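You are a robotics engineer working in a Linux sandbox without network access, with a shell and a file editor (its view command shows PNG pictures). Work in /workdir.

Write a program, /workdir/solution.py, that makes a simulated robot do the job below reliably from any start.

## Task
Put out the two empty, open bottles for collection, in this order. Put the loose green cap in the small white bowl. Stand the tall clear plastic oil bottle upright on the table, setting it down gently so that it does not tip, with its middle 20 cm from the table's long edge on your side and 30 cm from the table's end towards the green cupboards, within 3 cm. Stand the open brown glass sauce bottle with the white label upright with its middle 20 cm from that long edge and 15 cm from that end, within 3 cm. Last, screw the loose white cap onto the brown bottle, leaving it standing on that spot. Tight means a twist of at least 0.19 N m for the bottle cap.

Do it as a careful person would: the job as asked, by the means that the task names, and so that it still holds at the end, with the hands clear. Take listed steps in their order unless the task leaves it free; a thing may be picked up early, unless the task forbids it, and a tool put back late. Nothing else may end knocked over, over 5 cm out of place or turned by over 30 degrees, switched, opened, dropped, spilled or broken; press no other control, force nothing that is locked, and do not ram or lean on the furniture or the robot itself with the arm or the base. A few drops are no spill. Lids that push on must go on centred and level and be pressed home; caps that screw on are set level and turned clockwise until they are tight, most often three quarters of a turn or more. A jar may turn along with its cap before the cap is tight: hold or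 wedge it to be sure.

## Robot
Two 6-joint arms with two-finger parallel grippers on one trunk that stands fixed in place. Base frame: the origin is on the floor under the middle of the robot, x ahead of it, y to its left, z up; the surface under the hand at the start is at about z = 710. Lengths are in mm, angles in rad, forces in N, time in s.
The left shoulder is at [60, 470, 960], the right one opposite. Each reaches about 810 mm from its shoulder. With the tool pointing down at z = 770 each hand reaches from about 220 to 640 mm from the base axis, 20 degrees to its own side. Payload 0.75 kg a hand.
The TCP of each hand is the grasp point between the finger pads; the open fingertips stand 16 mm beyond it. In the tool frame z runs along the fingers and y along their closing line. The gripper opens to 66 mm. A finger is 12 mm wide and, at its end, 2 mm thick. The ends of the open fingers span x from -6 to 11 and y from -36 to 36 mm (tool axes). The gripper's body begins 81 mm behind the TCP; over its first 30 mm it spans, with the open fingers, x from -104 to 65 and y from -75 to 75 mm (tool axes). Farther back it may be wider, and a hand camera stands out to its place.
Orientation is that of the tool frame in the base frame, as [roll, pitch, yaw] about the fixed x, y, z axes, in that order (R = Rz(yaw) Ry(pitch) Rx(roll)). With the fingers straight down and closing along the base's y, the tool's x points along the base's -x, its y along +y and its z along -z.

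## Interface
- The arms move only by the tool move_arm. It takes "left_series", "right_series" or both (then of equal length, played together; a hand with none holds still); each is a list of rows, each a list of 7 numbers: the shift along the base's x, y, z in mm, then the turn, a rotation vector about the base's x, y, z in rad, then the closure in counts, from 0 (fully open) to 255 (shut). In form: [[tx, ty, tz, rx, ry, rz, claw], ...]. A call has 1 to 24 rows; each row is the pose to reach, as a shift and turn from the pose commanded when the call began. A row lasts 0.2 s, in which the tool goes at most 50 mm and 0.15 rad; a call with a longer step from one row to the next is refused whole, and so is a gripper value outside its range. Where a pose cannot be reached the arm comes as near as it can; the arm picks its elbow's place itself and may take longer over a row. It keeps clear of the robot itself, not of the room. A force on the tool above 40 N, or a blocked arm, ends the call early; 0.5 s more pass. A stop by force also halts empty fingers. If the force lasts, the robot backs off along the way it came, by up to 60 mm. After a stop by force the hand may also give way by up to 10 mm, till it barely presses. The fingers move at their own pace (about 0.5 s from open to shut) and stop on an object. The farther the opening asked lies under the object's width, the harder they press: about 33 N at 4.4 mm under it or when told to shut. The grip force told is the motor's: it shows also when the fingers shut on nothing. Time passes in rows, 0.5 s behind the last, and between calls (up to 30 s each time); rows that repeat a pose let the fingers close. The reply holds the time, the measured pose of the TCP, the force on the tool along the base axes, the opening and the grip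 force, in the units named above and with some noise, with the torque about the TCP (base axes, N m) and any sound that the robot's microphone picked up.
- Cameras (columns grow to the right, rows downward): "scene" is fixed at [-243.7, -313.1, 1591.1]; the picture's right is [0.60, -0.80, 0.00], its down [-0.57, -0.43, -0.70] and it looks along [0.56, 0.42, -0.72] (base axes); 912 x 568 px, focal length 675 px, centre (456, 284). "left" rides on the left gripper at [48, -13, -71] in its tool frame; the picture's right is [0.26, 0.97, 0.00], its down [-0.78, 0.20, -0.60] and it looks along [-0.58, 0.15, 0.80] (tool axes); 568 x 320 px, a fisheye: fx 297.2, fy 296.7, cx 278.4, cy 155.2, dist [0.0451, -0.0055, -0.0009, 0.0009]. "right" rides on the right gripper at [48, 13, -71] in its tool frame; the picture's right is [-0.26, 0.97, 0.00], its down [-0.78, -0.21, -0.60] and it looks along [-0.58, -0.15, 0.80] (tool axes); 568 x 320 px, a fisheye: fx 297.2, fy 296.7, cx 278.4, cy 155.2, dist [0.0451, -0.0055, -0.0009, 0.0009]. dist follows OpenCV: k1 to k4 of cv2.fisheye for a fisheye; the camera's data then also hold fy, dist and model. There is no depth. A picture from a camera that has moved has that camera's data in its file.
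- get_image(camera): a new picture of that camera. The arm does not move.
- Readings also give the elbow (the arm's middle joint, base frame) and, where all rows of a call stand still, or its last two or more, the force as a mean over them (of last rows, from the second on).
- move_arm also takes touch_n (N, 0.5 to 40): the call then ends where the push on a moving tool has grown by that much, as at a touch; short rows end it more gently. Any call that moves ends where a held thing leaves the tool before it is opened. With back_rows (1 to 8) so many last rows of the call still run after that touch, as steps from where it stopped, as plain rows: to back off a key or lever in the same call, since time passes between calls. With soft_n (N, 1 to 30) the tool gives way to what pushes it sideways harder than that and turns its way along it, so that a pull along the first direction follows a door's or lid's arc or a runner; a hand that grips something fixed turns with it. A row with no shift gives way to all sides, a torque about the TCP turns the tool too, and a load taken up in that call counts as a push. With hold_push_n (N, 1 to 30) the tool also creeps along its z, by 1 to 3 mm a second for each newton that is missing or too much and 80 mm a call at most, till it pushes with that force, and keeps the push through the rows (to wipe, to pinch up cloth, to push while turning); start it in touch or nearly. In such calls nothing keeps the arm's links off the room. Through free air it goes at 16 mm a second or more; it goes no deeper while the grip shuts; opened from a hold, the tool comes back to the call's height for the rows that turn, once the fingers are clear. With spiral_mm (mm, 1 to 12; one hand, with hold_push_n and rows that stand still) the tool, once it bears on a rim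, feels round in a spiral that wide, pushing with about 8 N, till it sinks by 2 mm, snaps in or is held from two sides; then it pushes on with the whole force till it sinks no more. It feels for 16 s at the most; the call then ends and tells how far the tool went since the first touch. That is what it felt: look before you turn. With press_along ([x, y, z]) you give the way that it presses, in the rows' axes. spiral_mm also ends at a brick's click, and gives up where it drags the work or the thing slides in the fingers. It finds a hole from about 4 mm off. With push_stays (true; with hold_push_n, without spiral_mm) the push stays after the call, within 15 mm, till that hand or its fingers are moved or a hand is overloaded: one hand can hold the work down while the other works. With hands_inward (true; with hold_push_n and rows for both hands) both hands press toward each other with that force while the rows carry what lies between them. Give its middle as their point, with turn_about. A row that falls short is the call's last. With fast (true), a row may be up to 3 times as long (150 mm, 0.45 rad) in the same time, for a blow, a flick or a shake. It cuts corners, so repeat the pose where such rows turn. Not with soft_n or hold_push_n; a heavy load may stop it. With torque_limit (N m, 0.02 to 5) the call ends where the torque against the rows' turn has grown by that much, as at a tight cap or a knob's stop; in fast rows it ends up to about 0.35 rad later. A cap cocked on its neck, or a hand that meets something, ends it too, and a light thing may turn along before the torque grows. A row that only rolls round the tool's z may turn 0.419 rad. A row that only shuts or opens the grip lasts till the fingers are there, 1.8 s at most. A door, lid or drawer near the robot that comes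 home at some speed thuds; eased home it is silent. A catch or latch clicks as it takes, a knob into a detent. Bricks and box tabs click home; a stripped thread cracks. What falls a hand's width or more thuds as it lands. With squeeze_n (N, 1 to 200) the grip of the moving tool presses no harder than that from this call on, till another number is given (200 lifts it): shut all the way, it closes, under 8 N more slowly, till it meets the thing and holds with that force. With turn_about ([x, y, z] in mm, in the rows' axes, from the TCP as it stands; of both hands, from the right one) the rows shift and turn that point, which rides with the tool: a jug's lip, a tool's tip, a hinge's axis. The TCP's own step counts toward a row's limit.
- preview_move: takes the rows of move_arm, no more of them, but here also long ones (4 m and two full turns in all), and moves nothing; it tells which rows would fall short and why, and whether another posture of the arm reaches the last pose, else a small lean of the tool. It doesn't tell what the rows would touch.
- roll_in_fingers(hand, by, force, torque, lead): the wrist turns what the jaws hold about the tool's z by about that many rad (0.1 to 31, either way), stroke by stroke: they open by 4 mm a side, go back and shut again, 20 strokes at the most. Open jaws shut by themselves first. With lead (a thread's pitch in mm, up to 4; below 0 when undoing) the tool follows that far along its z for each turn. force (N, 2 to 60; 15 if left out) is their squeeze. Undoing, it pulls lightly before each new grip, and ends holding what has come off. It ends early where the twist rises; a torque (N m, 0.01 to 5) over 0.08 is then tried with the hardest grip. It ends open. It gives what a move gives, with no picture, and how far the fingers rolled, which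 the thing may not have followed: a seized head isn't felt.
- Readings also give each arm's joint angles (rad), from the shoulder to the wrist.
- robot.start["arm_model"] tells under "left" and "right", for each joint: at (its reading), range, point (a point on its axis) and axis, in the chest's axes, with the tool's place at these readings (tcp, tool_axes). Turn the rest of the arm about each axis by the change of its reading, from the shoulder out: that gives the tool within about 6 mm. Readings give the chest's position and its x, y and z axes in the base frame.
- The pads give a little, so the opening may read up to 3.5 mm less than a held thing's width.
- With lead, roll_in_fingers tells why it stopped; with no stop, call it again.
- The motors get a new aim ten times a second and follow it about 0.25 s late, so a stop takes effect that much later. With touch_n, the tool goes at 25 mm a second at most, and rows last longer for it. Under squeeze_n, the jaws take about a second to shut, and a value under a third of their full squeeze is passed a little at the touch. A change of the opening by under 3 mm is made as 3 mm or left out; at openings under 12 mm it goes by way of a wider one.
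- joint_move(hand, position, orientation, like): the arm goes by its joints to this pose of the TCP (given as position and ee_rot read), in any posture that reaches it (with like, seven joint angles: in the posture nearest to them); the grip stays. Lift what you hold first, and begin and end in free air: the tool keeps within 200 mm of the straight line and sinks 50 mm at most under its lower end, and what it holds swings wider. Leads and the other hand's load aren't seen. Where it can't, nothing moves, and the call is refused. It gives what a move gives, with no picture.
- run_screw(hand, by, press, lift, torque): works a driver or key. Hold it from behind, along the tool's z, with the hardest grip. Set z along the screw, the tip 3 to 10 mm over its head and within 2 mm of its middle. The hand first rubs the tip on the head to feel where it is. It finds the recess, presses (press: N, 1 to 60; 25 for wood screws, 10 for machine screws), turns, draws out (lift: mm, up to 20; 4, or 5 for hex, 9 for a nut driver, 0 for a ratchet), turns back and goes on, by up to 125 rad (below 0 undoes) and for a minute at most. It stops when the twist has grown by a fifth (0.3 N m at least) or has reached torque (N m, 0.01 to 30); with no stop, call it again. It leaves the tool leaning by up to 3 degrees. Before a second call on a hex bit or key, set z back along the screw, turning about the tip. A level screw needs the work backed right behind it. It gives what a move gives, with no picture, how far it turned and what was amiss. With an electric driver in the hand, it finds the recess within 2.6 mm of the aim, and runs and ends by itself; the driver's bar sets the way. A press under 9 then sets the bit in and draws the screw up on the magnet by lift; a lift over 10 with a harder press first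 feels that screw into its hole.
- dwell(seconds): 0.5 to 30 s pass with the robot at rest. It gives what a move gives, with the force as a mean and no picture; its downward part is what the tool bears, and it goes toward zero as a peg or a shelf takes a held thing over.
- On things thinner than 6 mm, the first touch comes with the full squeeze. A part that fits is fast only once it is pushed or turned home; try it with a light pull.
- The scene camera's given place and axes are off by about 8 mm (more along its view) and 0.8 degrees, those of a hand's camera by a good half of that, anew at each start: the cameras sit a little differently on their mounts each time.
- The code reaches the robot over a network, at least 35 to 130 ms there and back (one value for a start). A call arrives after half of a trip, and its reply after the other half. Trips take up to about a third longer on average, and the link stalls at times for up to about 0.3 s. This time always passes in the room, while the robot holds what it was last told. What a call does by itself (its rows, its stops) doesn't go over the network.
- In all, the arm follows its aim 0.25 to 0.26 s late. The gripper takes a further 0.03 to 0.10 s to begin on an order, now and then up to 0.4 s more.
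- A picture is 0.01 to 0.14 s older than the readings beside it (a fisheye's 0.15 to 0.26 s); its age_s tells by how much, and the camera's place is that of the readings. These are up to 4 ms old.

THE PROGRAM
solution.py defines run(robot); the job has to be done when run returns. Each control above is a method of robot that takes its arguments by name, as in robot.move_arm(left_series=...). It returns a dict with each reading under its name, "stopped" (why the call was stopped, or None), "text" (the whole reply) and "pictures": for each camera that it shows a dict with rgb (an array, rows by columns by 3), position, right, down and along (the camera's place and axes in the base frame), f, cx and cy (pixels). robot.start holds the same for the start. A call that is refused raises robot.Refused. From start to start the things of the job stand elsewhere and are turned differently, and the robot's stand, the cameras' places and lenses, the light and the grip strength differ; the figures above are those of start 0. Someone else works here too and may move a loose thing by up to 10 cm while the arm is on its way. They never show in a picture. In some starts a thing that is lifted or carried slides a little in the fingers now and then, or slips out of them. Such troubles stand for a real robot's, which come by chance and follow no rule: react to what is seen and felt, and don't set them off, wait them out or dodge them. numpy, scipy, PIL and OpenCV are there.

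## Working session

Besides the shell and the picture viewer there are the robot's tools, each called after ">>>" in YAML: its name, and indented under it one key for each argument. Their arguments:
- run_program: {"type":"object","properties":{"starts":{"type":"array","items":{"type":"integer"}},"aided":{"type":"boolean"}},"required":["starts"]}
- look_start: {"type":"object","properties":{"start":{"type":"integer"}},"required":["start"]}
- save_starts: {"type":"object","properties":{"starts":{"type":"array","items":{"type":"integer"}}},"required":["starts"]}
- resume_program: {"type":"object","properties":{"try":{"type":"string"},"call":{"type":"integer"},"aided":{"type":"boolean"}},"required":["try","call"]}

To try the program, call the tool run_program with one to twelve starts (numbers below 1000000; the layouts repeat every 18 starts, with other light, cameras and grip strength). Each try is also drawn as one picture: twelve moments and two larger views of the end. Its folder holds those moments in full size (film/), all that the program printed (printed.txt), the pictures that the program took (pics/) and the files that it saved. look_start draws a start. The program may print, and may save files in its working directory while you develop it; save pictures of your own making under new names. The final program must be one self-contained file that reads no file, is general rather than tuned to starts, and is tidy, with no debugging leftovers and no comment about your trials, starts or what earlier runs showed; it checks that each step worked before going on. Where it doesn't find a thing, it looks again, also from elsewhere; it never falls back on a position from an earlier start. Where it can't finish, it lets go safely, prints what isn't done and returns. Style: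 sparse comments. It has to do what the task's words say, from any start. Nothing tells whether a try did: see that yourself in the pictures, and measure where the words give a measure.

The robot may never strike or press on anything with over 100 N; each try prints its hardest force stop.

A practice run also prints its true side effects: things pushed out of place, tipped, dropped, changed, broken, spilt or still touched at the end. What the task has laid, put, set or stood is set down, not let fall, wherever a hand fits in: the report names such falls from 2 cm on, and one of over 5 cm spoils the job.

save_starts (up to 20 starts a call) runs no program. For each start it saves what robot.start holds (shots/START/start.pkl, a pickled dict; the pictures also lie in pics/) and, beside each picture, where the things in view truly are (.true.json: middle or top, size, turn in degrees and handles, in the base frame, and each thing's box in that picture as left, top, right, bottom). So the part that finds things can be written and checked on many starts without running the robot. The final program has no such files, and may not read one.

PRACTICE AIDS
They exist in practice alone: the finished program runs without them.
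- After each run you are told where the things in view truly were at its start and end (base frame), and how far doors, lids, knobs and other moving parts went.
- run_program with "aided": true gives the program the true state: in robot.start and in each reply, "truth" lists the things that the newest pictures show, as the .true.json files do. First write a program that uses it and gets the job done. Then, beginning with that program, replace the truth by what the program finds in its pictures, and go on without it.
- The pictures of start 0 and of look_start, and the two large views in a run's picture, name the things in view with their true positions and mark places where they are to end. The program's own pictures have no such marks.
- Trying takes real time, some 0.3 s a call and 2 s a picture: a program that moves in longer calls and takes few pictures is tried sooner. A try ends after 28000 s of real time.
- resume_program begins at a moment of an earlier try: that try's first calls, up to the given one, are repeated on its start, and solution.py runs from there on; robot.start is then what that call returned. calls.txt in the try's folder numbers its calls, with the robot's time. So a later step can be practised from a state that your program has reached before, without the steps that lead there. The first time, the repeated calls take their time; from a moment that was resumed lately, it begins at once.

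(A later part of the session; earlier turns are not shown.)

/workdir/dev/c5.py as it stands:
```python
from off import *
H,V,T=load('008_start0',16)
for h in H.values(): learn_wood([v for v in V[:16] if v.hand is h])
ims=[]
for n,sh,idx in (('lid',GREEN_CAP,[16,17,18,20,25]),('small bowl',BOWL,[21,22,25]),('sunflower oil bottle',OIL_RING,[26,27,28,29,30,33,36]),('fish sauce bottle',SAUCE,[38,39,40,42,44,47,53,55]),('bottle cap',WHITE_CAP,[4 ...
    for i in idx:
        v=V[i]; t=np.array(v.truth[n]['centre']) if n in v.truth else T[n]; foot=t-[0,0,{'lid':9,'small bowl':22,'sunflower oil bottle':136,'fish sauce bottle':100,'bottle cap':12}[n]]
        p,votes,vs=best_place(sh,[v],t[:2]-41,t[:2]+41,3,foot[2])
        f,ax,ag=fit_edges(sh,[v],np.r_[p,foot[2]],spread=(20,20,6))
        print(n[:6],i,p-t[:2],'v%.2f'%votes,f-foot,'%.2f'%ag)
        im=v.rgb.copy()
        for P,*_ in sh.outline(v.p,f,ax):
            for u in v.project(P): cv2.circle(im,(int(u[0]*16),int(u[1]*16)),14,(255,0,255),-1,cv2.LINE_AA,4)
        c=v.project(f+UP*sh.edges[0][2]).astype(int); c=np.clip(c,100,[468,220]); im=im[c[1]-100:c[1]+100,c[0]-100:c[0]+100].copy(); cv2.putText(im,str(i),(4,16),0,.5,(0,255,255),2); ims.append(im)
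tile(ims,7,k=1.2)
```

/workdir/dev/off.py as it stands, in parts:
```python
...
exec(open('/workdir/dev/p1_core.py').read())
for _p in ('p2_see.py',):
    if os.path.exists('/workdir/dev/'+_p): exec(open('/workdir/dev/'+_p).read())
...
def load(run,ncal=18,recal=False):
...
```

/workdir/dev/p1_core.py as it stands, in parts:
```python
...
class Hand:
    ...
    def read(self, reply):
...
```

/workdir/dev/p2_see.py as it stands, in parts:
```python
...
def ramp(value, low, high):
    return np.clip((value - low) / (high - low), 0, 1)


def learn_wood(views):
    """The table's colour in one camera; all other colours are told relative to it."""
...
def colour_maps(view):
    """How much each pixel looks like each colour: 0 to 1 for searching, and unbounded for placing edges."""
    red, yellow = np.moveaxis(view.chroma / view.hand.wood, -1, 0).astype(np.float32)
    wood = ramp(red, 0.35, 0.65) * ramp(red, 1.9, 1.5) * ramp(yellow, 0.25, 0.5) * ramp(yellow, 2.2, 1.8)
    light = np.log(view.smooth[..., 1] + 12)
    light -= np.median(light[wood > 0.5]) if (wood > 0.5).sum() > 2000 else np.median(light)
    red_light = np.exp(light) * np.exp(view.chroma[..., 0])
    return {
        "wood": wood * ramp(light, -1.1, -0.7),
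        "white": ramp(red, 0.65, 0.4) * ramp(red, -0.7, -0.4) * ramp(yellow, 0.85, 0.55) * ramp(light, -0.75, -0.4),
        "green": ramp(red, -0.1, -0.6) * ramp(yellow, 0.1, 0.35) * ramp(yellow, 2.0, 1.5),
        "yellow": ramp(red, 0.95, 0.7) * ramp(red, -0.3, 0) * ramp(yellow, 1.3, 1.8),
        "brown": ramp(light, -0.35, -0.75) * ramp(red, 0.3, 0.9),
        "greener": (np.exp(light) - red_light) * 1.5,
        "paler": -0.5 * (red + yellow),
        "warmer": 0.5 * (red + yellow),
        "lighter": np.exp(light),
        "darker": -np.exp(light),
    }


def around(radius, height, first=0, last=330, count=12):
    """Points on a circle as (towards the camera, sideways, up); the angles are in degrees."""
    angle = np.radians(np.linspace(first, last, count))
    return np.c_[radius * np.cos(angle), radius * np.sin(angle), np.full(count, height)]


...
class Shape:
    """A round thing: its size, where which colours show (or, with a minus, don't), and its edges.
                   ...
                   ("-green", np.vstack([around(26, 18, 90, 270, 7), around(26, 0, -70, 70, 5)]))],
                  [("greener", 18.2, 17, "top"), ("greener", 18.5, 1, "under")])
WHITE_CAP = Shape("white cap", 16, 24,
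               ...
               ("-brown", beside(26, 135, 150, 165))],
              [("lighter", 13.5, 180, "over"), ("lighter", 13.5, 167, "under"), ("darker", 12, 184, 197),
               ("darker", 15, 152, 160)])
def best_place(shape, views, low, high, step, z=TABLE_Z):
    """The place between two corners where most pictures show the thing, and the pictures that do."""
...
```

View /tmp/a.png

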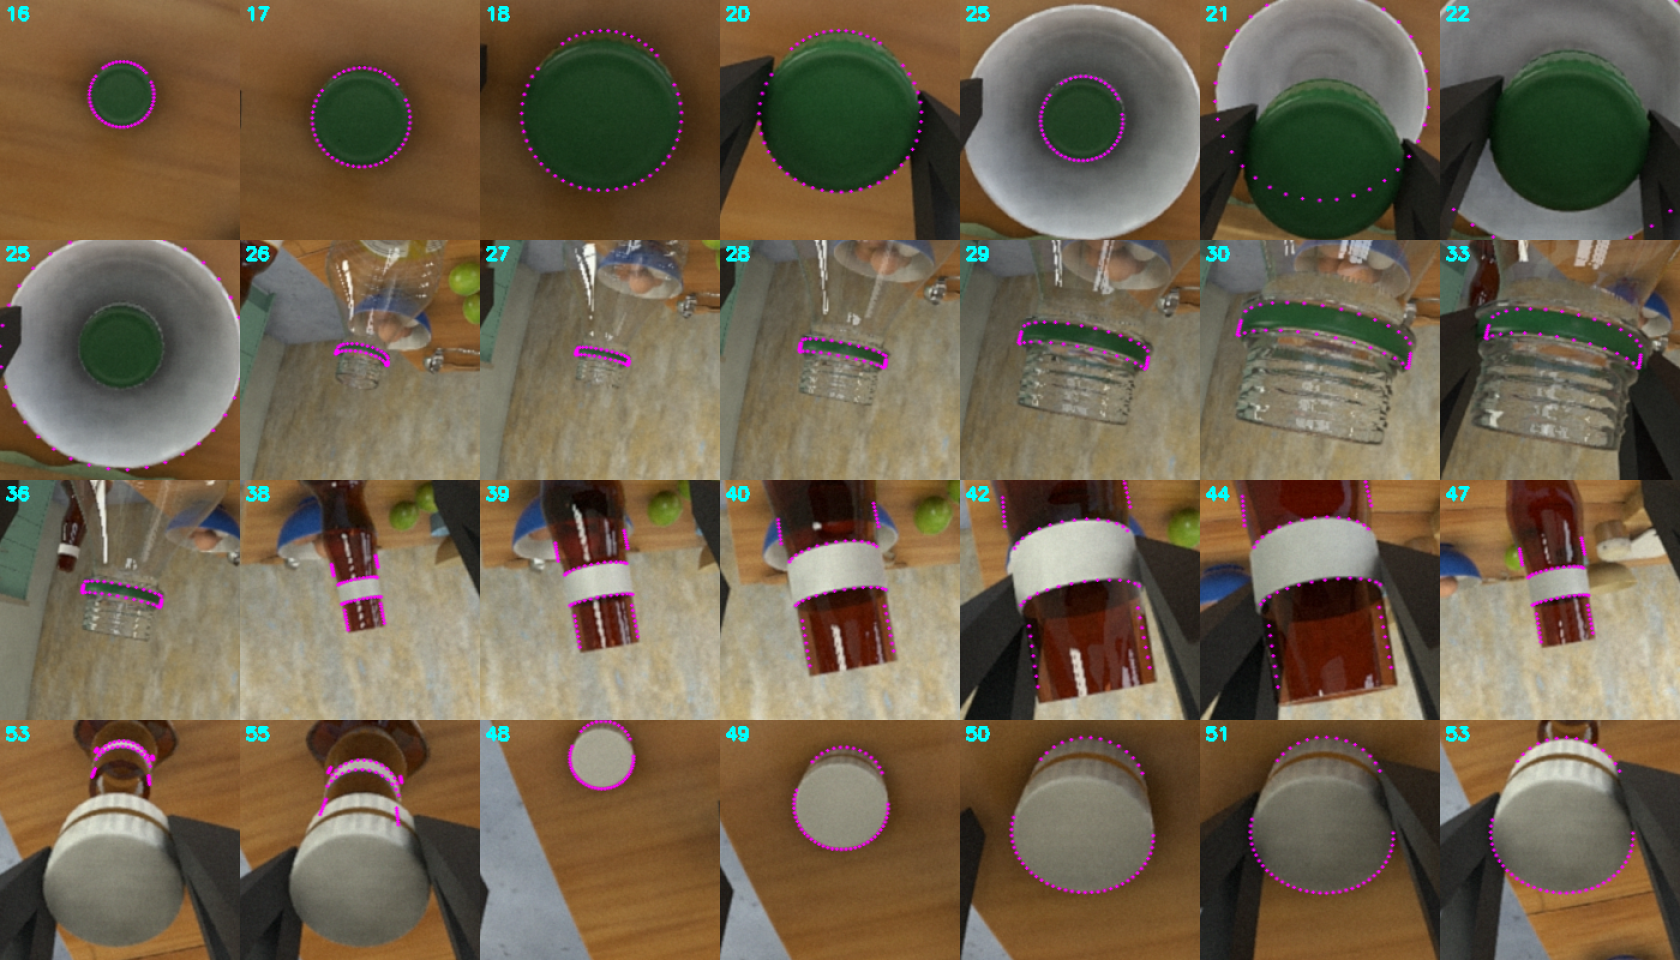

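```bash
cd /workdir/dev; python - <<'EOF'
s=open('p2_see.py').read()
s=s.replace('''[("greener", 18.2, 17, "top"), ("greener", 18.5, 1, "under")]''','''[("greener", 17.3, 17, "top"), ("greener", 17.8, 1, "under")]''')
s=s.replace('''        "paler": -0.5 * (red + yellow),\n''','''        "bluer": np.exp(light + view.chroma[..., 1]),\n''').replace('"paler"','"bluer"')
s=s.replace('''"darker": -np.exp(light),''','''"darker": -np.minimum(np.exp(light), 1.2),''')
s=s.replace('''("darker", 12, 184, 197)''','''("darker", 12.2, 184, 197)''')
s=s.replace('''             [("bluer", 45, 45, "top")])
''','''             [("bluer", 45, 45, "top")])
MORTAR = Shape("mortar", 80, 240, [("red", around(70, 135, count=24)), ("-red", around(92, 135, 80, 280))], [])
''')
s=s.replace('''        "brown":''','''        "red": ramp(red, 1.25, 1.6) * ramp(light, -0.9, -0.6),\n        "brown":''')
open('p2_see.py','w').write(s)
EOF
python c5.py | cut -c1-70 | awk '{printf "%s | ", $0; if (NR%2==0) print ""}'; cat > c6.py <<'EOF'
from off import *
for s in range(19,28):
    H,V,T=load(f'018_start{s}')
    for h in H.values(): learn_wood([v for v in V if v.hand is h])
    p,votes,vs=best_place(MORTAR,V,(300,-200),(800,600),8); print(s,p-T['sunflower oil bottle'][:2]-[30,260],'%.1f'%votes,len(vs),end=' | ')
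np.set_printoptions(precision=2)
for h in H.values(): print(h.limits.T, h.q)
EOF
python c6.py
```

```text
lid 16 [-2. -2.] v0.80 [ 1.  -2.2 -1.4] 1.00 | lid 17 [-2. -2.] v0.80 [ 1.4 -2.  -1.9] 0.84 | 
lid 18 [-2. -5.] v0.80 [ 0.9 -2.5 -0.5] 0.94 | lid 20 [-2. -2.] v0.80 [ 0.5 -1.7 -0.1] 1.00 | 
lid 25 [-2. -2.] v0.80 [ 1.9 -1.4 -5.9] 0.98 | small  21 [ 1. -2.] v0.44 [ 0.3 -1.4 -2.9] 0.61 | 
small  22 [ 4. -2.] v0.80 [ 0.7 -1.6 -2.7] 1.00 | small  25 [ 1. -5.] v0.80 [ 0.1 -1.1 -2.9] 1.00 | 
sunflo 26 [ 1. -2.] v0.77 [-2.4  0.6  0.8] 0.95 | sunflo 27 [ 1. -2.] v0.79 [ 1.7 -2.4 -1. ] 1.00 | 
sunflo 28 [ 4. -5.] v0.80 [ 2.4 -3.1 -0.3] 0.93 | sunflo 29 [ 1. -2.] v0.80 [ 1.4 -2.   0.1] 0.71 | 
sunflo 30 [ 1. -2.] v0.78 [ 0.8 -1.4  0. ] 0.71 | sunflo 33 [4. 1.] v0.80 [ 7.5 -5.5 -3.6] 1.00 | 
sunflo 36 [-2. -2.] v0.78 [ 0.4 -3.  -1. ] 0.95 | fish s 38 [-32. -11.] v0.50 [ 7.4  0.7 -4.1] 1.00 | 
fish s 39 [-2. -2.] v0.60 [ 4.6 -1.  -2.1] 1.00 | fish s 40 [-11.  -8.] v0.60 [ 3.3 -1.8 -3.7] 0.88 | 
fish s 42 [10.  1.] v0.35 [ 3.1 -0.2 -3.4] 0.69 | fish s 44 [10. -2.] v0.30 [ 0.9 -3.4 -3.7] 0.72 | 
fish s 47 [10.  1.] v0.68 [ 6.1 -1.3 -2.8] 1.00 | fish s 53 [ 1. -2.] v0.36 [-0.4 -0.9  1.1] 0.82 | 
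fish s 55 [ 1. -2.] v0.43 [-0.9 -1.   1.9] 0.57 | bottle 48 [-5. -2.] v0.80 [-1.  -2.2  1. ] 0.95 | 
bottle 49 [-5. -2.] v0.80 [ 0.  -1.8  0.3] 1.00 | bottle 50 [-5. -2.] v0.80 [ 0.6 -1.6 -0.8] 1.00 | 
bottle 51 [-2.  1.] v0.80 [ 0.5 -1.7 -0.7] 1.00 | bottle 53 [-2.  1.] v0.80 [ 0.4 -1.4 -0.2] 1.00 | 
19 [ -2. -12.] 4.0 7 | 20 [-6. -6.] 3.4 5 | 21 [-5.  6.] 3.5 6 | 22 [-11.   0.] 3.2 5 | 23 [-6. -4.] 1.5 4 | 24 [ 1. -4.] 4.5 7 | 25 [-17.  -2.] 3.4 6 | 26 [  2. -14.] 3.3 5 | 27 [ 0. -4.] 3.8 6 | [[-3.05 -1.82  0.03 -3.05 -1.83 -3.05]
 [ 3.05  1.22  3.11  3.05  2.2   3.05]] [ 0.48 -0.28  1.92  0.11  1.7   0.48]
[[-3.05 -1.82  0.03 -3.05 -1.83 -3.05]
 [ 3.05  1.22  3.11  3.05  2.2   3.05]] [ 1.04  0.14  1.45 -0.09  1.54  1.35]
```

```bash
cd /workdir; ls; ls dev; wc -l dev/*.py; cat dev/p1_core.py
```

```text
dev
pics
runs
shots
solution.py
start0
tab.py
base.py
boxfit.py
c1.py
c2.py
c3.py
c4.py
c5.py
c6.py
cam.py
cov.py
devlog.py
e1.py
e2.py
e3.py
e4.py
e5.py
e6.py
fing.py
off.py
p1_core.py
p1_core_v1.py
p2_see.py
sfm.py
sid.py
tips.py
v1.py
v2.py
   38 dev/base.py
   23 dev/boxfit.py
    4 dev/c1.py
   27 dev/c2.py
   16 dev/c3.py
   14 dev/c4.py
   15 dev/c5.py
    7 dev/c6.py
   27 dev/cam.py
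   16 dev/cov.py
   44 dev/devlog.py
   22 dev/e1.py
   21 dev/e2.py
   74 dev/e3.py
   26 dev/e4.py
   16 dev/e5.py
   17 dev/e6.py
   51 dev/fing.py
   43 dev/off.py
  439 dev/p1_core.py
  360 dev/p1_core_v1.py
  197 dev/p2_see.py
  129 dev/sfm.py
   17 dev/sid.py
   17 dev/tips.py
   10 dev/v1.py
    5 dev/v2.py
 1675 total
"""Put out two empty bottles: green cap into the bowl, both bottles to their spots, white cap screwed on.

The hand cameras first survey the table; the same pictures calibrate both arms. Every later step
looks again before it acts and checks its result. Lengths are in mm, angles in rad.
"""
import itertools

import cv2
import numpy as np
from scipy.spatial import cKDTree
from scipy.spatial.transform import Rotation

TABLE_Z = 710.0
UP = np.array([0.0, 0.0, 1.0])
FULL_OPENING = 66.0


class Trouble(Exception):
    """A step cannot be carried on."""


def turn(rotvec):
    return Rotation.from_rotvec(rotvec).as_matrix()


def rotvec(matrix):
    return Rotation.from_matrix(matrix).as_rotvec()


def unit(v):
    return v / (np.linalg.norm(v, axis=-1, keepdims=True) + 1e-12)


def tool_axes(heading=0.0, lean=0.0, roll=0.0):
    """Fingers down, then leant out towards the heading and rolled about their own axis."""
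    return turn([0, 0, heading]) @ turn([0, -lean, 0]) @ np.diag([-1.0, 1.0, -1.0]) @ turn([0, 0, roll])


def robust_fit(residuals, x, scales, priors=0):
    """Gauss-Newton with a shrinking Cauchy scale; the last residuals are priors and keep their weight."""
    x = np.array(x, float)
    for scale in scales:
        r = residuals(x)
        jac = np.array([(residuals(x + 1e-3 * e) - r) / 1e-3 for e in np.eye(len(x))]).T
        w = 1 / (1 + (r / scale) ** 2)
        w[len(r) - priors:] = 1
        x -= np.linalg.solve(jac.T @ (jac * w[:, None]) + 1e-6 * np.eye(len(x)), jac.T @ (w * r))
    return x


# ---------------------------------------------------------------- pictures

def sample(image, uv):
    uv = np.asarray(uv, np.float32)
    flat = uv.reshape(-1, uv.shape[-2], 2)
    out = [cv2.remap(image, part[..., 0], part[..., 1], cv2.INTER_LINEAR, borderMode=cv2.BORDER_REPLICATE)
           for part in np.array_split(flat, 1 + len(flat) // 30000)]
    return np.concatenate(out).reshape(uv.shape[:-1] + image.shape[2:])


def edge_offsets(image, uv, normals, reach, falling=False):
    """Distance along each normal to the strongest edge, and that edge's strength."""
    steps = np.arange(-reach - 1, reach + 1.01, 0.25)
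    profile = sample(image, uv[:, None] + normals[:, None] * steps[:, None])
    change = profile[:, :-8] - profile[:, 8:]
    change = change if falling else np.linalg.norm(change, axis=-1)
    peak = change.max(1, keepdims=True)
    near = abs(np.arange(change.shape[1]) - change.argmax(1)[:, None]) <= 6
    weight = np.clip(change - 0.7 * peak, 0, None) * near
    return (weight * steps[4:-4]).sum(1) / (weight.sum(1) + 1e-9), peak[:, 0]


class View:
    """A hand camera's picture, placed with the arm's calibration."""

    def __init__(self, hand, picture):
        self.hand, self.q, self.opening = hand, hand.q, hand.opening
        self.rgb = np.asarray(picture["rgb"])
        self.smooth = cv2.GaussianBlur(self.rgb.astype(np.float32), (0, 0), 0.7)
        logs = np.log(self.smooth + 12)
        self.chroma = logs[..., ::2] - logs[..., 1:2]
        self.size = np.array(self.rgb.shape[1::-1])
        self.maps = self.clear = None
        self.focal = np.array([picture["f"], picture.get("fy", picture["f"])])
        self.centre = np.array([picture["cx"], picture["cy"]])
        self.dist = np.array(picture["dist"])
        axes = turn(rotvec(np.array([picture["right"], picture["down"], picture["along"]]).T))
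        if hand.mount is None:
            hand.mount = (hand.read_R.T @ (picture["position"] - hand.read_p), hand.read_R.T @ axes)
        self.read_R = axes @ hand.mount[1].T
        self.read_p = picture["position"] - self.read_R @ hand.mount[0]
        self.place()

    def place(self):
        self.tool_p, self.tool_R = self.hand.corrected(self.read_p, self.read_R, self.q)
        p, R = self.hand.camera_mount()
        self.p, self.R = self.tool_p + self.tool_R @ p, self.tool_R @ R

    def distort(self, angle):
        return angle * np.polyval([*self.dist[::-1], 1], angle * angle)

    def pixels(self, v):
        radius = np.hypot(v[..., 0], v[..., 1]) + 1e-9
        angle = np.minimum(np.arctan2(radius, v[..., 2]), 1.5)
        return v[..., :2] * (self.distort(angle) / radius)[..., None] * self.focal + self.centre

    def project(self, points):
        return self.pixels((np.asarray(points) - self.p) @ self.R)

    def project_tool(self, points):
        p, R = self.hand.camera_mount()
        return self.pixels((np.asarray(points) - p) @ R)

    def bearings(self, uv):
        m = (np.asarray(uv, float) - self.centre) / self.focal
        radius = np.linalg.norm(m, axis=-1) + 1e-9
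        angle = radius.copy()
        for _ in range(6):
            angle -= (self.distort(angle) - radius) / (1 + 3 * self.dist[0] * angle ** 2)
        return np.concatenate([m * (np.sin(angle) / radius)[..., None], np.cos(angle)[..., None]], -1)

    def rays(self, uv):
        return self.bearings(uv) @ self.R.T

    def on_plane(self, uv, z):
        ray = self.rays(uv)
        return self.p + ray * ((z - self.p[2]) / ray[..., 2])[..., None]

    def inside(self, uv, margin=2):
        return np.all((uv > margin) & (uv < self.size - 1 - margin), -1)

    def shows(self, uv):
        if self.clear is None:
            self.clear = (~self.finger_mask()).astype(np.uint8)
        return self.inside(uv) & (sample(self.clear, uv) > 0)

    def colour(self, name):
        self.maps = self.maps or colour_maps(self)
        return self.maps[name]

    def finger_mask(self):
        """Where the fingers are in the picture."""
        mask = np.zeros(self.rgb.shape[:2], np.uint8)
        for side in (1, -1):
            corners = (FINGER_HULL + [0, self.opening / 2, 0]) * [1, side, 1]
            share = np.linspace(0, 1, 12)[:, None]
            outline = np.vstack([a + (b - a) * share for a, b in zip(corners, np.roll(corners, -1, 0))])
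            cv2.fillPoly(mask, [self.project_tool(outline).round().astype(np.int32)], 1)
        return cv2.dilate(mask, np.ones((5, 5), np.uint8)) > 0


# A finger in the tool's axes, y counted from its pad: straight edges at the tip, and its whole outline.
FINGER_EDGES = np.array([[[13.6, 12.0, -9.0], [8.4, 2.0, 16.0]],
                         [[8.4, 0.0, 16.0], [-1.4, 0.0, 16.0]],
                         [[-1.4, 0.0, 16.0], [-4.4, 0.0, 0.0]]])
FINGER_HULL = np.array([[8.4, 0, 16], [-1.4, 0, 16], [-4.4, 0, 0], [-17, 0, -70], [0, 40, -70], [24, 45, -60],
                        [20, 24, -38], [8.4, 2, 16]], float)


# ---------------------------------------------------------------- arms

SLACK = np.array([3, 21, 10, 3, 3, 3]) / 1000
SAG = np.array([0, -22, -6, 0, 0, 0]) / 1000
STIFFNESS = 330e3
SETTLE = 0.6


class Hand:
    """One arm. Poses are true ones: the readings corrected by the calibrated joint errors."""

    def __init__(self, robot, side):
        self.robot, self.side = robot, side
        model = robot.start["arm_model"][side]
        self.used = [k for k, axis in enumerate(model["axis"]) if any(axis)]
        self.axes = unit(np.array(model["axis"])[self.used])
        chest = np.array(robot.start["chest position"])
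        self.points = np.array(model["point"])[self.used] + chest
        self.zero = np.array(model["at"])[self.used]
        self.limits = np.array(model["range"])[self.used]
        self.home = (np.array(model["tcp"]) + chest, turn(rotvec(np.array(model["tool_axes"]).T)))
        self.shoulder = self.points[1]
        self.outward = np.sign(self.shoulder[1])
        self.joint_error, self.mount_error, self.mount = np.zeros(6), np.zeros(6), None
        self.claw = 0
        self.read(robot.start)
        self.aim_p, self.aim_R, self.sag = self.read_p, self.read_R, SAG

    def read(self, reply):
        side = self.side
        self.read_p = np.array(reply[f"{side}_position"])
        self.read_R = Rotation.from_euler("xyz", reply[f"{side}_ee_rot"]).as_matrix()
        self.angles = list(reply[f"{side}_joint angles"])
        self.q = np.array(self.angles)[self.used]
        self.opening = reply[f"{side}_gripper_width"]
        self.force = np.array(reply.get(f"{side}_mean force", reply[f"{side}_wrist_force"]))
        self.torque = np.array(reply[f"{side}_ft_torque"])
        self.p, self.R = self.corrected(self.read_p, self.read_R, self.q)
        return reply

    def forward(self, q, jacobian=False):
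        shift, R, axes, points = np.zeros(3), np.eye(3), [], []
        for axis, point, step in zip(self.axes, self.points, turn(self.axes * (q - self.zero)[:, None])):
            axes.append(R @ axis)
            points.append(R @ point + shift)
            shift, R = shift + R @ (point - step @ point), R @ step
        p = R @ self.home[0] + shift
        if jacobian:
            return np.vstack([np.cross(axes, p - np.array(points)).T, 200 * np.array(axes).T])
        return p, R @ self.home[1]

    def inverse(self, p, R, seed=None):
        """Joint readings that give this true pose, or None."""
        q = (self.q if seed is None else seed) + self.joint_error
        for _ in range(60):
            now_p, now_R = self.forward(q)
            miss = np.r_[p - now_p, 200 * rotvec(R @ now_R.T)]
            if np.linalg.norm(miss) < 0.02:
                return q - self.joint_error
            jac = self.forward(q, jacobian=True)
            step = np.linalg.solve(jac.T @ jac + 20 * np.eye(6), jac.T @ miss)
            q = np.clip(q + step / max(1, abs(step).max() / 0.25), *self.limits.T)
        return None

    def corrected(self, p, R, q):
        (p0, R0), (p1, R1) = self.forward(q), self.forward(q + self.joint_error)
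        return p + p1 - p0, R1 @ R0.T @ R

    def camera_mount(self):
        return self.mount[0] + self.mount_error[:3], turn(self.mount_error[3:]) @ self.mount[1]

    def anchor(self):
        """Command the present pose outright, so that the pose which rows start from is known exactly."""
        self.aim_p, self.aim_R, self.sag = self.read_p, self.read_R, SAG
        self.read(self.robot.joint_move(hand=self.side, position=self.aim_p.tolist(), like=self.angles,
                                        orientation=Rotation.from_matrix(self.aim_R).as_euler("xyz").tolist()))

    def play(self, poses, **options):
        """Command these poses, a row each. Returns why the call was stopped, or None."""
        rows = [[*map(float, np.r_[p - self.aim_p, rotvec(R @ self.aim_R.T)]), self.claw] for p, R in poses]
        reply = self.read(self.robot.move_arm(**{f"{self.side}_series": rows}, **options))
        self.aim_p, self.aim_R = poses[-1]
        if reply["stopped"]:
            self.aim_p, self.aim_R, self.sag = self.read_p, self.read_R, np.zeros(6)
        return reply["stopped"]

    def follow(self, path, **options):
        poses = []
        for (p0, R0), (p1, R1) in zip([(self.aim_p, self.aim_R)] + path, path):
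            spin = rotvec(R1 @ R0.T)
            parts = int(max(np.linalg.norm(p1 - p0) / 45, np.linalg.norm(spin) / 0.14)) + 1
            poses += [(p0 + (p1 - p0) * k / parts, turn(spin * k / parts) @ R0) for k in range(1, parts + 1)]
        for first in range(0, len(poses), 20):
            stopped = self.play(poses[first:first + 20], **options)
            if stopped:
                return stopped
        return None

    def joint_step(self, q, by, spin):
        jac = self.forward(q, jacobian=True)
        return np.linalg.solve(jac.T @ jac + 5 * np.eye(6), jac.T @ np.r_[by, 200 * np.asarray(spin)])

    def lead(self):
        """How far each joint's command is ahead of the place where that joint would rest without friction."""
        return self.joint_step(self.q, self.aim_p - self.read_p, rotvec(self.aim_R @ self.read_R.T)) - self.sag

    def led(self, q, lead, p, R):
        """The command that leads the joints by this much from the pose p, R."""
        offset = self.forward(q, jacobian=True) @ (lead + self.sag)
        return p + offset[:3], turn(offset[3:] / 200) @ R

    def shift(self, by, spin=(0, 0, 0), speed=160.0, rest=1, slack=1.0, **options):
        """An eased straight move, each joint led by the lag that its friction makes."""
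        by, spin = np.asarray(by, float), np.asarray(spin, float)
        rows = max(np.linalg.norm(by) / (0.2 * speed), np.linalg.norm(spin) / (0.09 * min(1, speed / 100)))
        t = np.linspace(0, 1, max(1, int(np.ceil(1.5 * rows))) + 1)
        shares = t * t * (3 - 2 * t)
        before, q, lead, path = self.q, self.q, self.lead(), []
        for share, step in zip(shares[1:], np.diff(shares)):
            change = self.joint_step(q, step * by, step * spin)
            q = q + change
            lead = np.clip(lead + 10 * change, np.minimum(-slack * SLACK, lead), np.maximum(slack * SLACK, lead))
            path.append(self.led(q, lead, self.read_p + share * by, turn(share * spin) @ self.read_R))
        stopped = self.follow(path + path[-1:] * rest, **options)
        if not stopped:
            slid = (abs(lead) >= slack * SLACK) & (np.sign(lead) * (self.q - before) > 0.004)
            self.sag = np.clip(self.sag + slid * (self.lead() - np.sign(lead) * SLACK), -3 * SLACK, 3 * SLACK)
        return stopped

    def strain(self, lead):
        now = self.lead()
        path = [self.led(self.q, now + (lead - now) * min(k / 3, 1), self.read_p, self.read_R) for k in range(1, 6)]
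        return self.follow(path)

    def lean_on(self, newtons):
        """Press straight down by straining the shoulder and elbow alone, which keeps the tool from pushing sideways."""
        for _ in range(5):
            missing = newtons * UP - self.force
            if abs(missing[2]) < 2 and np.linalg.norm(missing[:2]) < 7:
                break
            levers = np.cross(self.jacobian()[3:].T / 200, -200 * self.read_R[:, 2]) + self.jacobian()[:3].T
            if self.strain(self.lead() - [0, 1, 1, 0, 0, 0] * (levers @ missing) / STIFFNESS):
                break

    def jacobian(self):
        return self.forward(self.q, jacobian=True)

    def move(self, p, R=None, **options):
        R = self.R if R is None else R
        q = self.inverse(p, R)
        if q is None:
            raise Trouble(f"the {self.side} hand cannot reach {np.round(p)}")
        (p0, R0), (p1, R1) = self.forward(self.q), self.forward(q)
        drift_p, drift_R = self.forward(self.q + self.joint_error)
        by = p1 - p0 + drift_p - self.p
        return self.shift(by, rotvec(R1 @ R0.T @ drift_R @ self.R.T), **options)

    def settle(self, p, R, tolerance=1.5, tries=10):
        """Creep through the joints' friction until the hand is there."""
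        for _ in range(tries):
            miss, tilt = p - self.p, rotvec(R @ self.R.T)
            if np.linalg.norm(miss) < tolerance and np.linalg.norm(tilt) < 0.02:
                return True
            if self.shift(miss, tilt * (np.linalg.norm(tilt) > 0.012), speed=40, slack=SETTLE):
                break
        return False

    def grip(self, opening, **options):
        self.claw = int(round(255 * (1 - opening / FULL_OPENING)))
        self.play([(self.aim_p, self.aim_R)] * 3, **options)

    def look(self):
        return View(self, self.robot.get_image(camera=self.side)["pictures"][self.side])


# ---------------------------------------------------------------- calibration

def finger_points(view):
    """Points along the fingertips' edges, with the outward normals of their pictures."""
    share = np.linspace(0.15, 0.85, 8)[:, None]
    points, normals = [], []
    for side, (a, b) in itertools.product((1, -1), FINGER_EDGES):
        along = (b - a) * [1, side, 1]
        line = (a + [0, view.opening / 2, 0]) * [1, side, 1] + along * share
        tangent = unit(view.project_tool(line + 0.01 * along) - view.project_tool(line))
        points.append(line)
        normals.append(tangent[:, ::-1] * [-side, side])
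    return np.vstack(points), np.vstack(normals)


def find_fingers(views):
    """Place the camera on its hand by the fingertips, which stay put while the background changes."""
    view, hand = views[0], views[0].hand
    image = np.mean([v.smooth for v in views], 0)
    brightness = np.log(image.sum(-1) + 30)
    points, normals = finger_points(view)
    grid = np.array(list(itertools.product(np.arange(-14, 14.1), np.arange(-14, 14.1), np.arange(-24, 24.1, 1.5))))
    grid = grid @ hand.mount[1].T
    uv = view.project_tool(points - grid[:, None])
    contrast = sample(brightness, uv + 3 * normals) - sample(brightness, uv - 3 * normals)
    hand.mount_error[:3] += grid[np.clip(contrast, -0.3, 0.5).mean(1).argmax()]
    for reach in (4, 2):
        points, normals = finger_points(view)
        uv = view.project_tool(points)
        seen = uv + normals * edge_offsets(image, uv, normals, reach)[0][:, None]
        hand.mount_error[:3] += robust_fit(lambda x: ((view.project_tool(points - x) - seen) * normals).sum(1),
                                           np.zeros(3), (2, 1, 0.5))
    return lambda: ((view.project_tool(points) - seen) * normals).sum(1)


def table_features(view):
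    """SIFT features of the picture as seen from straight above the table."""
    origin, pitch = view.p[:2] - 480, 1.2
    x, y = np.meshgrid(np.arange(800) * pitch + origin[0], np.arange(800) * pitch + origin[1])
    uv = view.project(np.stack([x, y, np.full_like(x, TABLE_Z)], -1))
    usable = view.inside(uv) & (sample((~view.finger_mask()).astype(np.uint8), uv) > 0)
    grey = np.log(sample(view.smooth.sum(-1), uv) + 40) * usable
    mean = cv2.GaussianBlur(grey, (0, 0), 10) / (cv2.GaussianBlur(usable.astype(np.float32), (0, 0), 10) + 1e-4)
    image = (128 + 127 * np.tanh(8 * (grey - mean) * usable)).astype(np.uint8)
    sift = cv2.SIFT_create(1500, contrastThreshold=0.02, edgeThreshold=20)
    keys = sift.detect(image, cv2.erode(usable.astype(np.uint8), np.ones((13, 13), np.uint8)))
    keys = list({key.pt: key for key in keys}.values())
    for key in keys:
        key.angle = 0
    keys, descriptors = sift.compute(image, keys)
    spots = np.array([key.pt for key in keys]).reshape(-1, 2) * pitch + origin
    return spots, descriptors, view.bearings(view.project(np.c_[spots, np.full(len(spots), TABLE_Z)]))


def match_views(views):
    features = [table_features(view) for view in views]
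    matches = []
    for i, j in itertools.combinations(range(len(views)), 2):
        (a, a_looks, a_rays), (b, b_looks, b_rays) = features[i], features[j]
        if min(len(a), len(b)) < 20 or np.linalg.norm(views[i].p - views[j].p) < 20:
            continue
        near = (np.linalg.norm(a[:, None] - b, axis=-1) < 70).astype(np.uint8)
        pairs = np.array([(m[0].queryIdx, m[0].trainIdx) for m in cv2.BFMatcher().knnMatch(a_looks, b_looks, 2, near)
                          if len(m) == 2 and m[0].distance < 0.75 * m[1].distance])
        if len(pairs) < 12:
            continue
        _, agree = cv2.findHomography(a[pairs[:, 0]], b[pairs[:, 1]], cv2.RANSAC, 3.0)
        pairs = pairs[agree.ravel() > 0]
        if len(pairs) >= 10:
            matches += [(i, j, a_rays[m], b_rays[n]) for m, n in pairs[::1 + len(pairs) // 40]]
    return [np.array(column) for column in zip(*matches)]


def calibrate(hands, views):
    """Fit joint errors and camera mounts so that all pictures agree. Returns the median misfit in pixels."""
    fingers = [find_fingers([v for v in views if v.hand is hand]) for hand in hands]
    for view in views:
        view.place()
    matches = match_views(views)
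    if not matches:
        return np.inf
    first, second, first_rays, second_rays = matches
    spread = np.r_[np.radians([1.5, 0.5, 0.5, 3, 0.7, 3]), 5, 5, 6, np.radians([0.5, 0.5, 0.5])]

    def misfit(x):
        for hand, part in zip(hands, x.reshape(len(hands), -1) * spread):
            hand.joint_error, hand.mount_error = part[:6], part[6:]
        for view in views:
            view.place()
        places, axes = np.array([v.p for v in views]), np.array([v.R for v in views])
        a, b = np.einsum("nij,nj->ni", axes[first], first_rays), np.einsum("nij,nj->ni", axes[second], second_rays)
        base = places[second] - places[first]
        across = unit(np.cross(base, a + b))
        spot_a = places[first] + a * ((TABLE_Z - places[first, 2]) / a[:, 2])[:, None]
        spot_b = places[second] + b * ((TABLE_Z - places[second, 2]) / b[:, 2])[:, None]
        middle = (spot_a + spot_b) / 2
        miss_a, miss_b = a - unit(middle - places[first]), b - unit(middle - places[second])
        # Things above the table still agree across the baseline, so the two parts are weighed apart.
        sideways = ((a - b) * across).sum(1)
        lengthways = (miss_a * np.cross(across, a)).sum(1) - (miss_b * np.cross(across, b)).sum(1)
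        return np.concatenate([210 * sideways, 210 * lengthways, *[2 * finger() for finger in fingers], 2 * x])

    x = np.concatenate([np.r_[hand.joint_error, hand.mount_error] / spread for hand in hands])
    x = robust_fit(misfit, x, (8, 8, 4, 4, 2, 2, 1, 1, 0.7, 0.7, 0.7), priors=len(x))
    return np.median(abs(misfit(x)[:2 * len(first)]))
```

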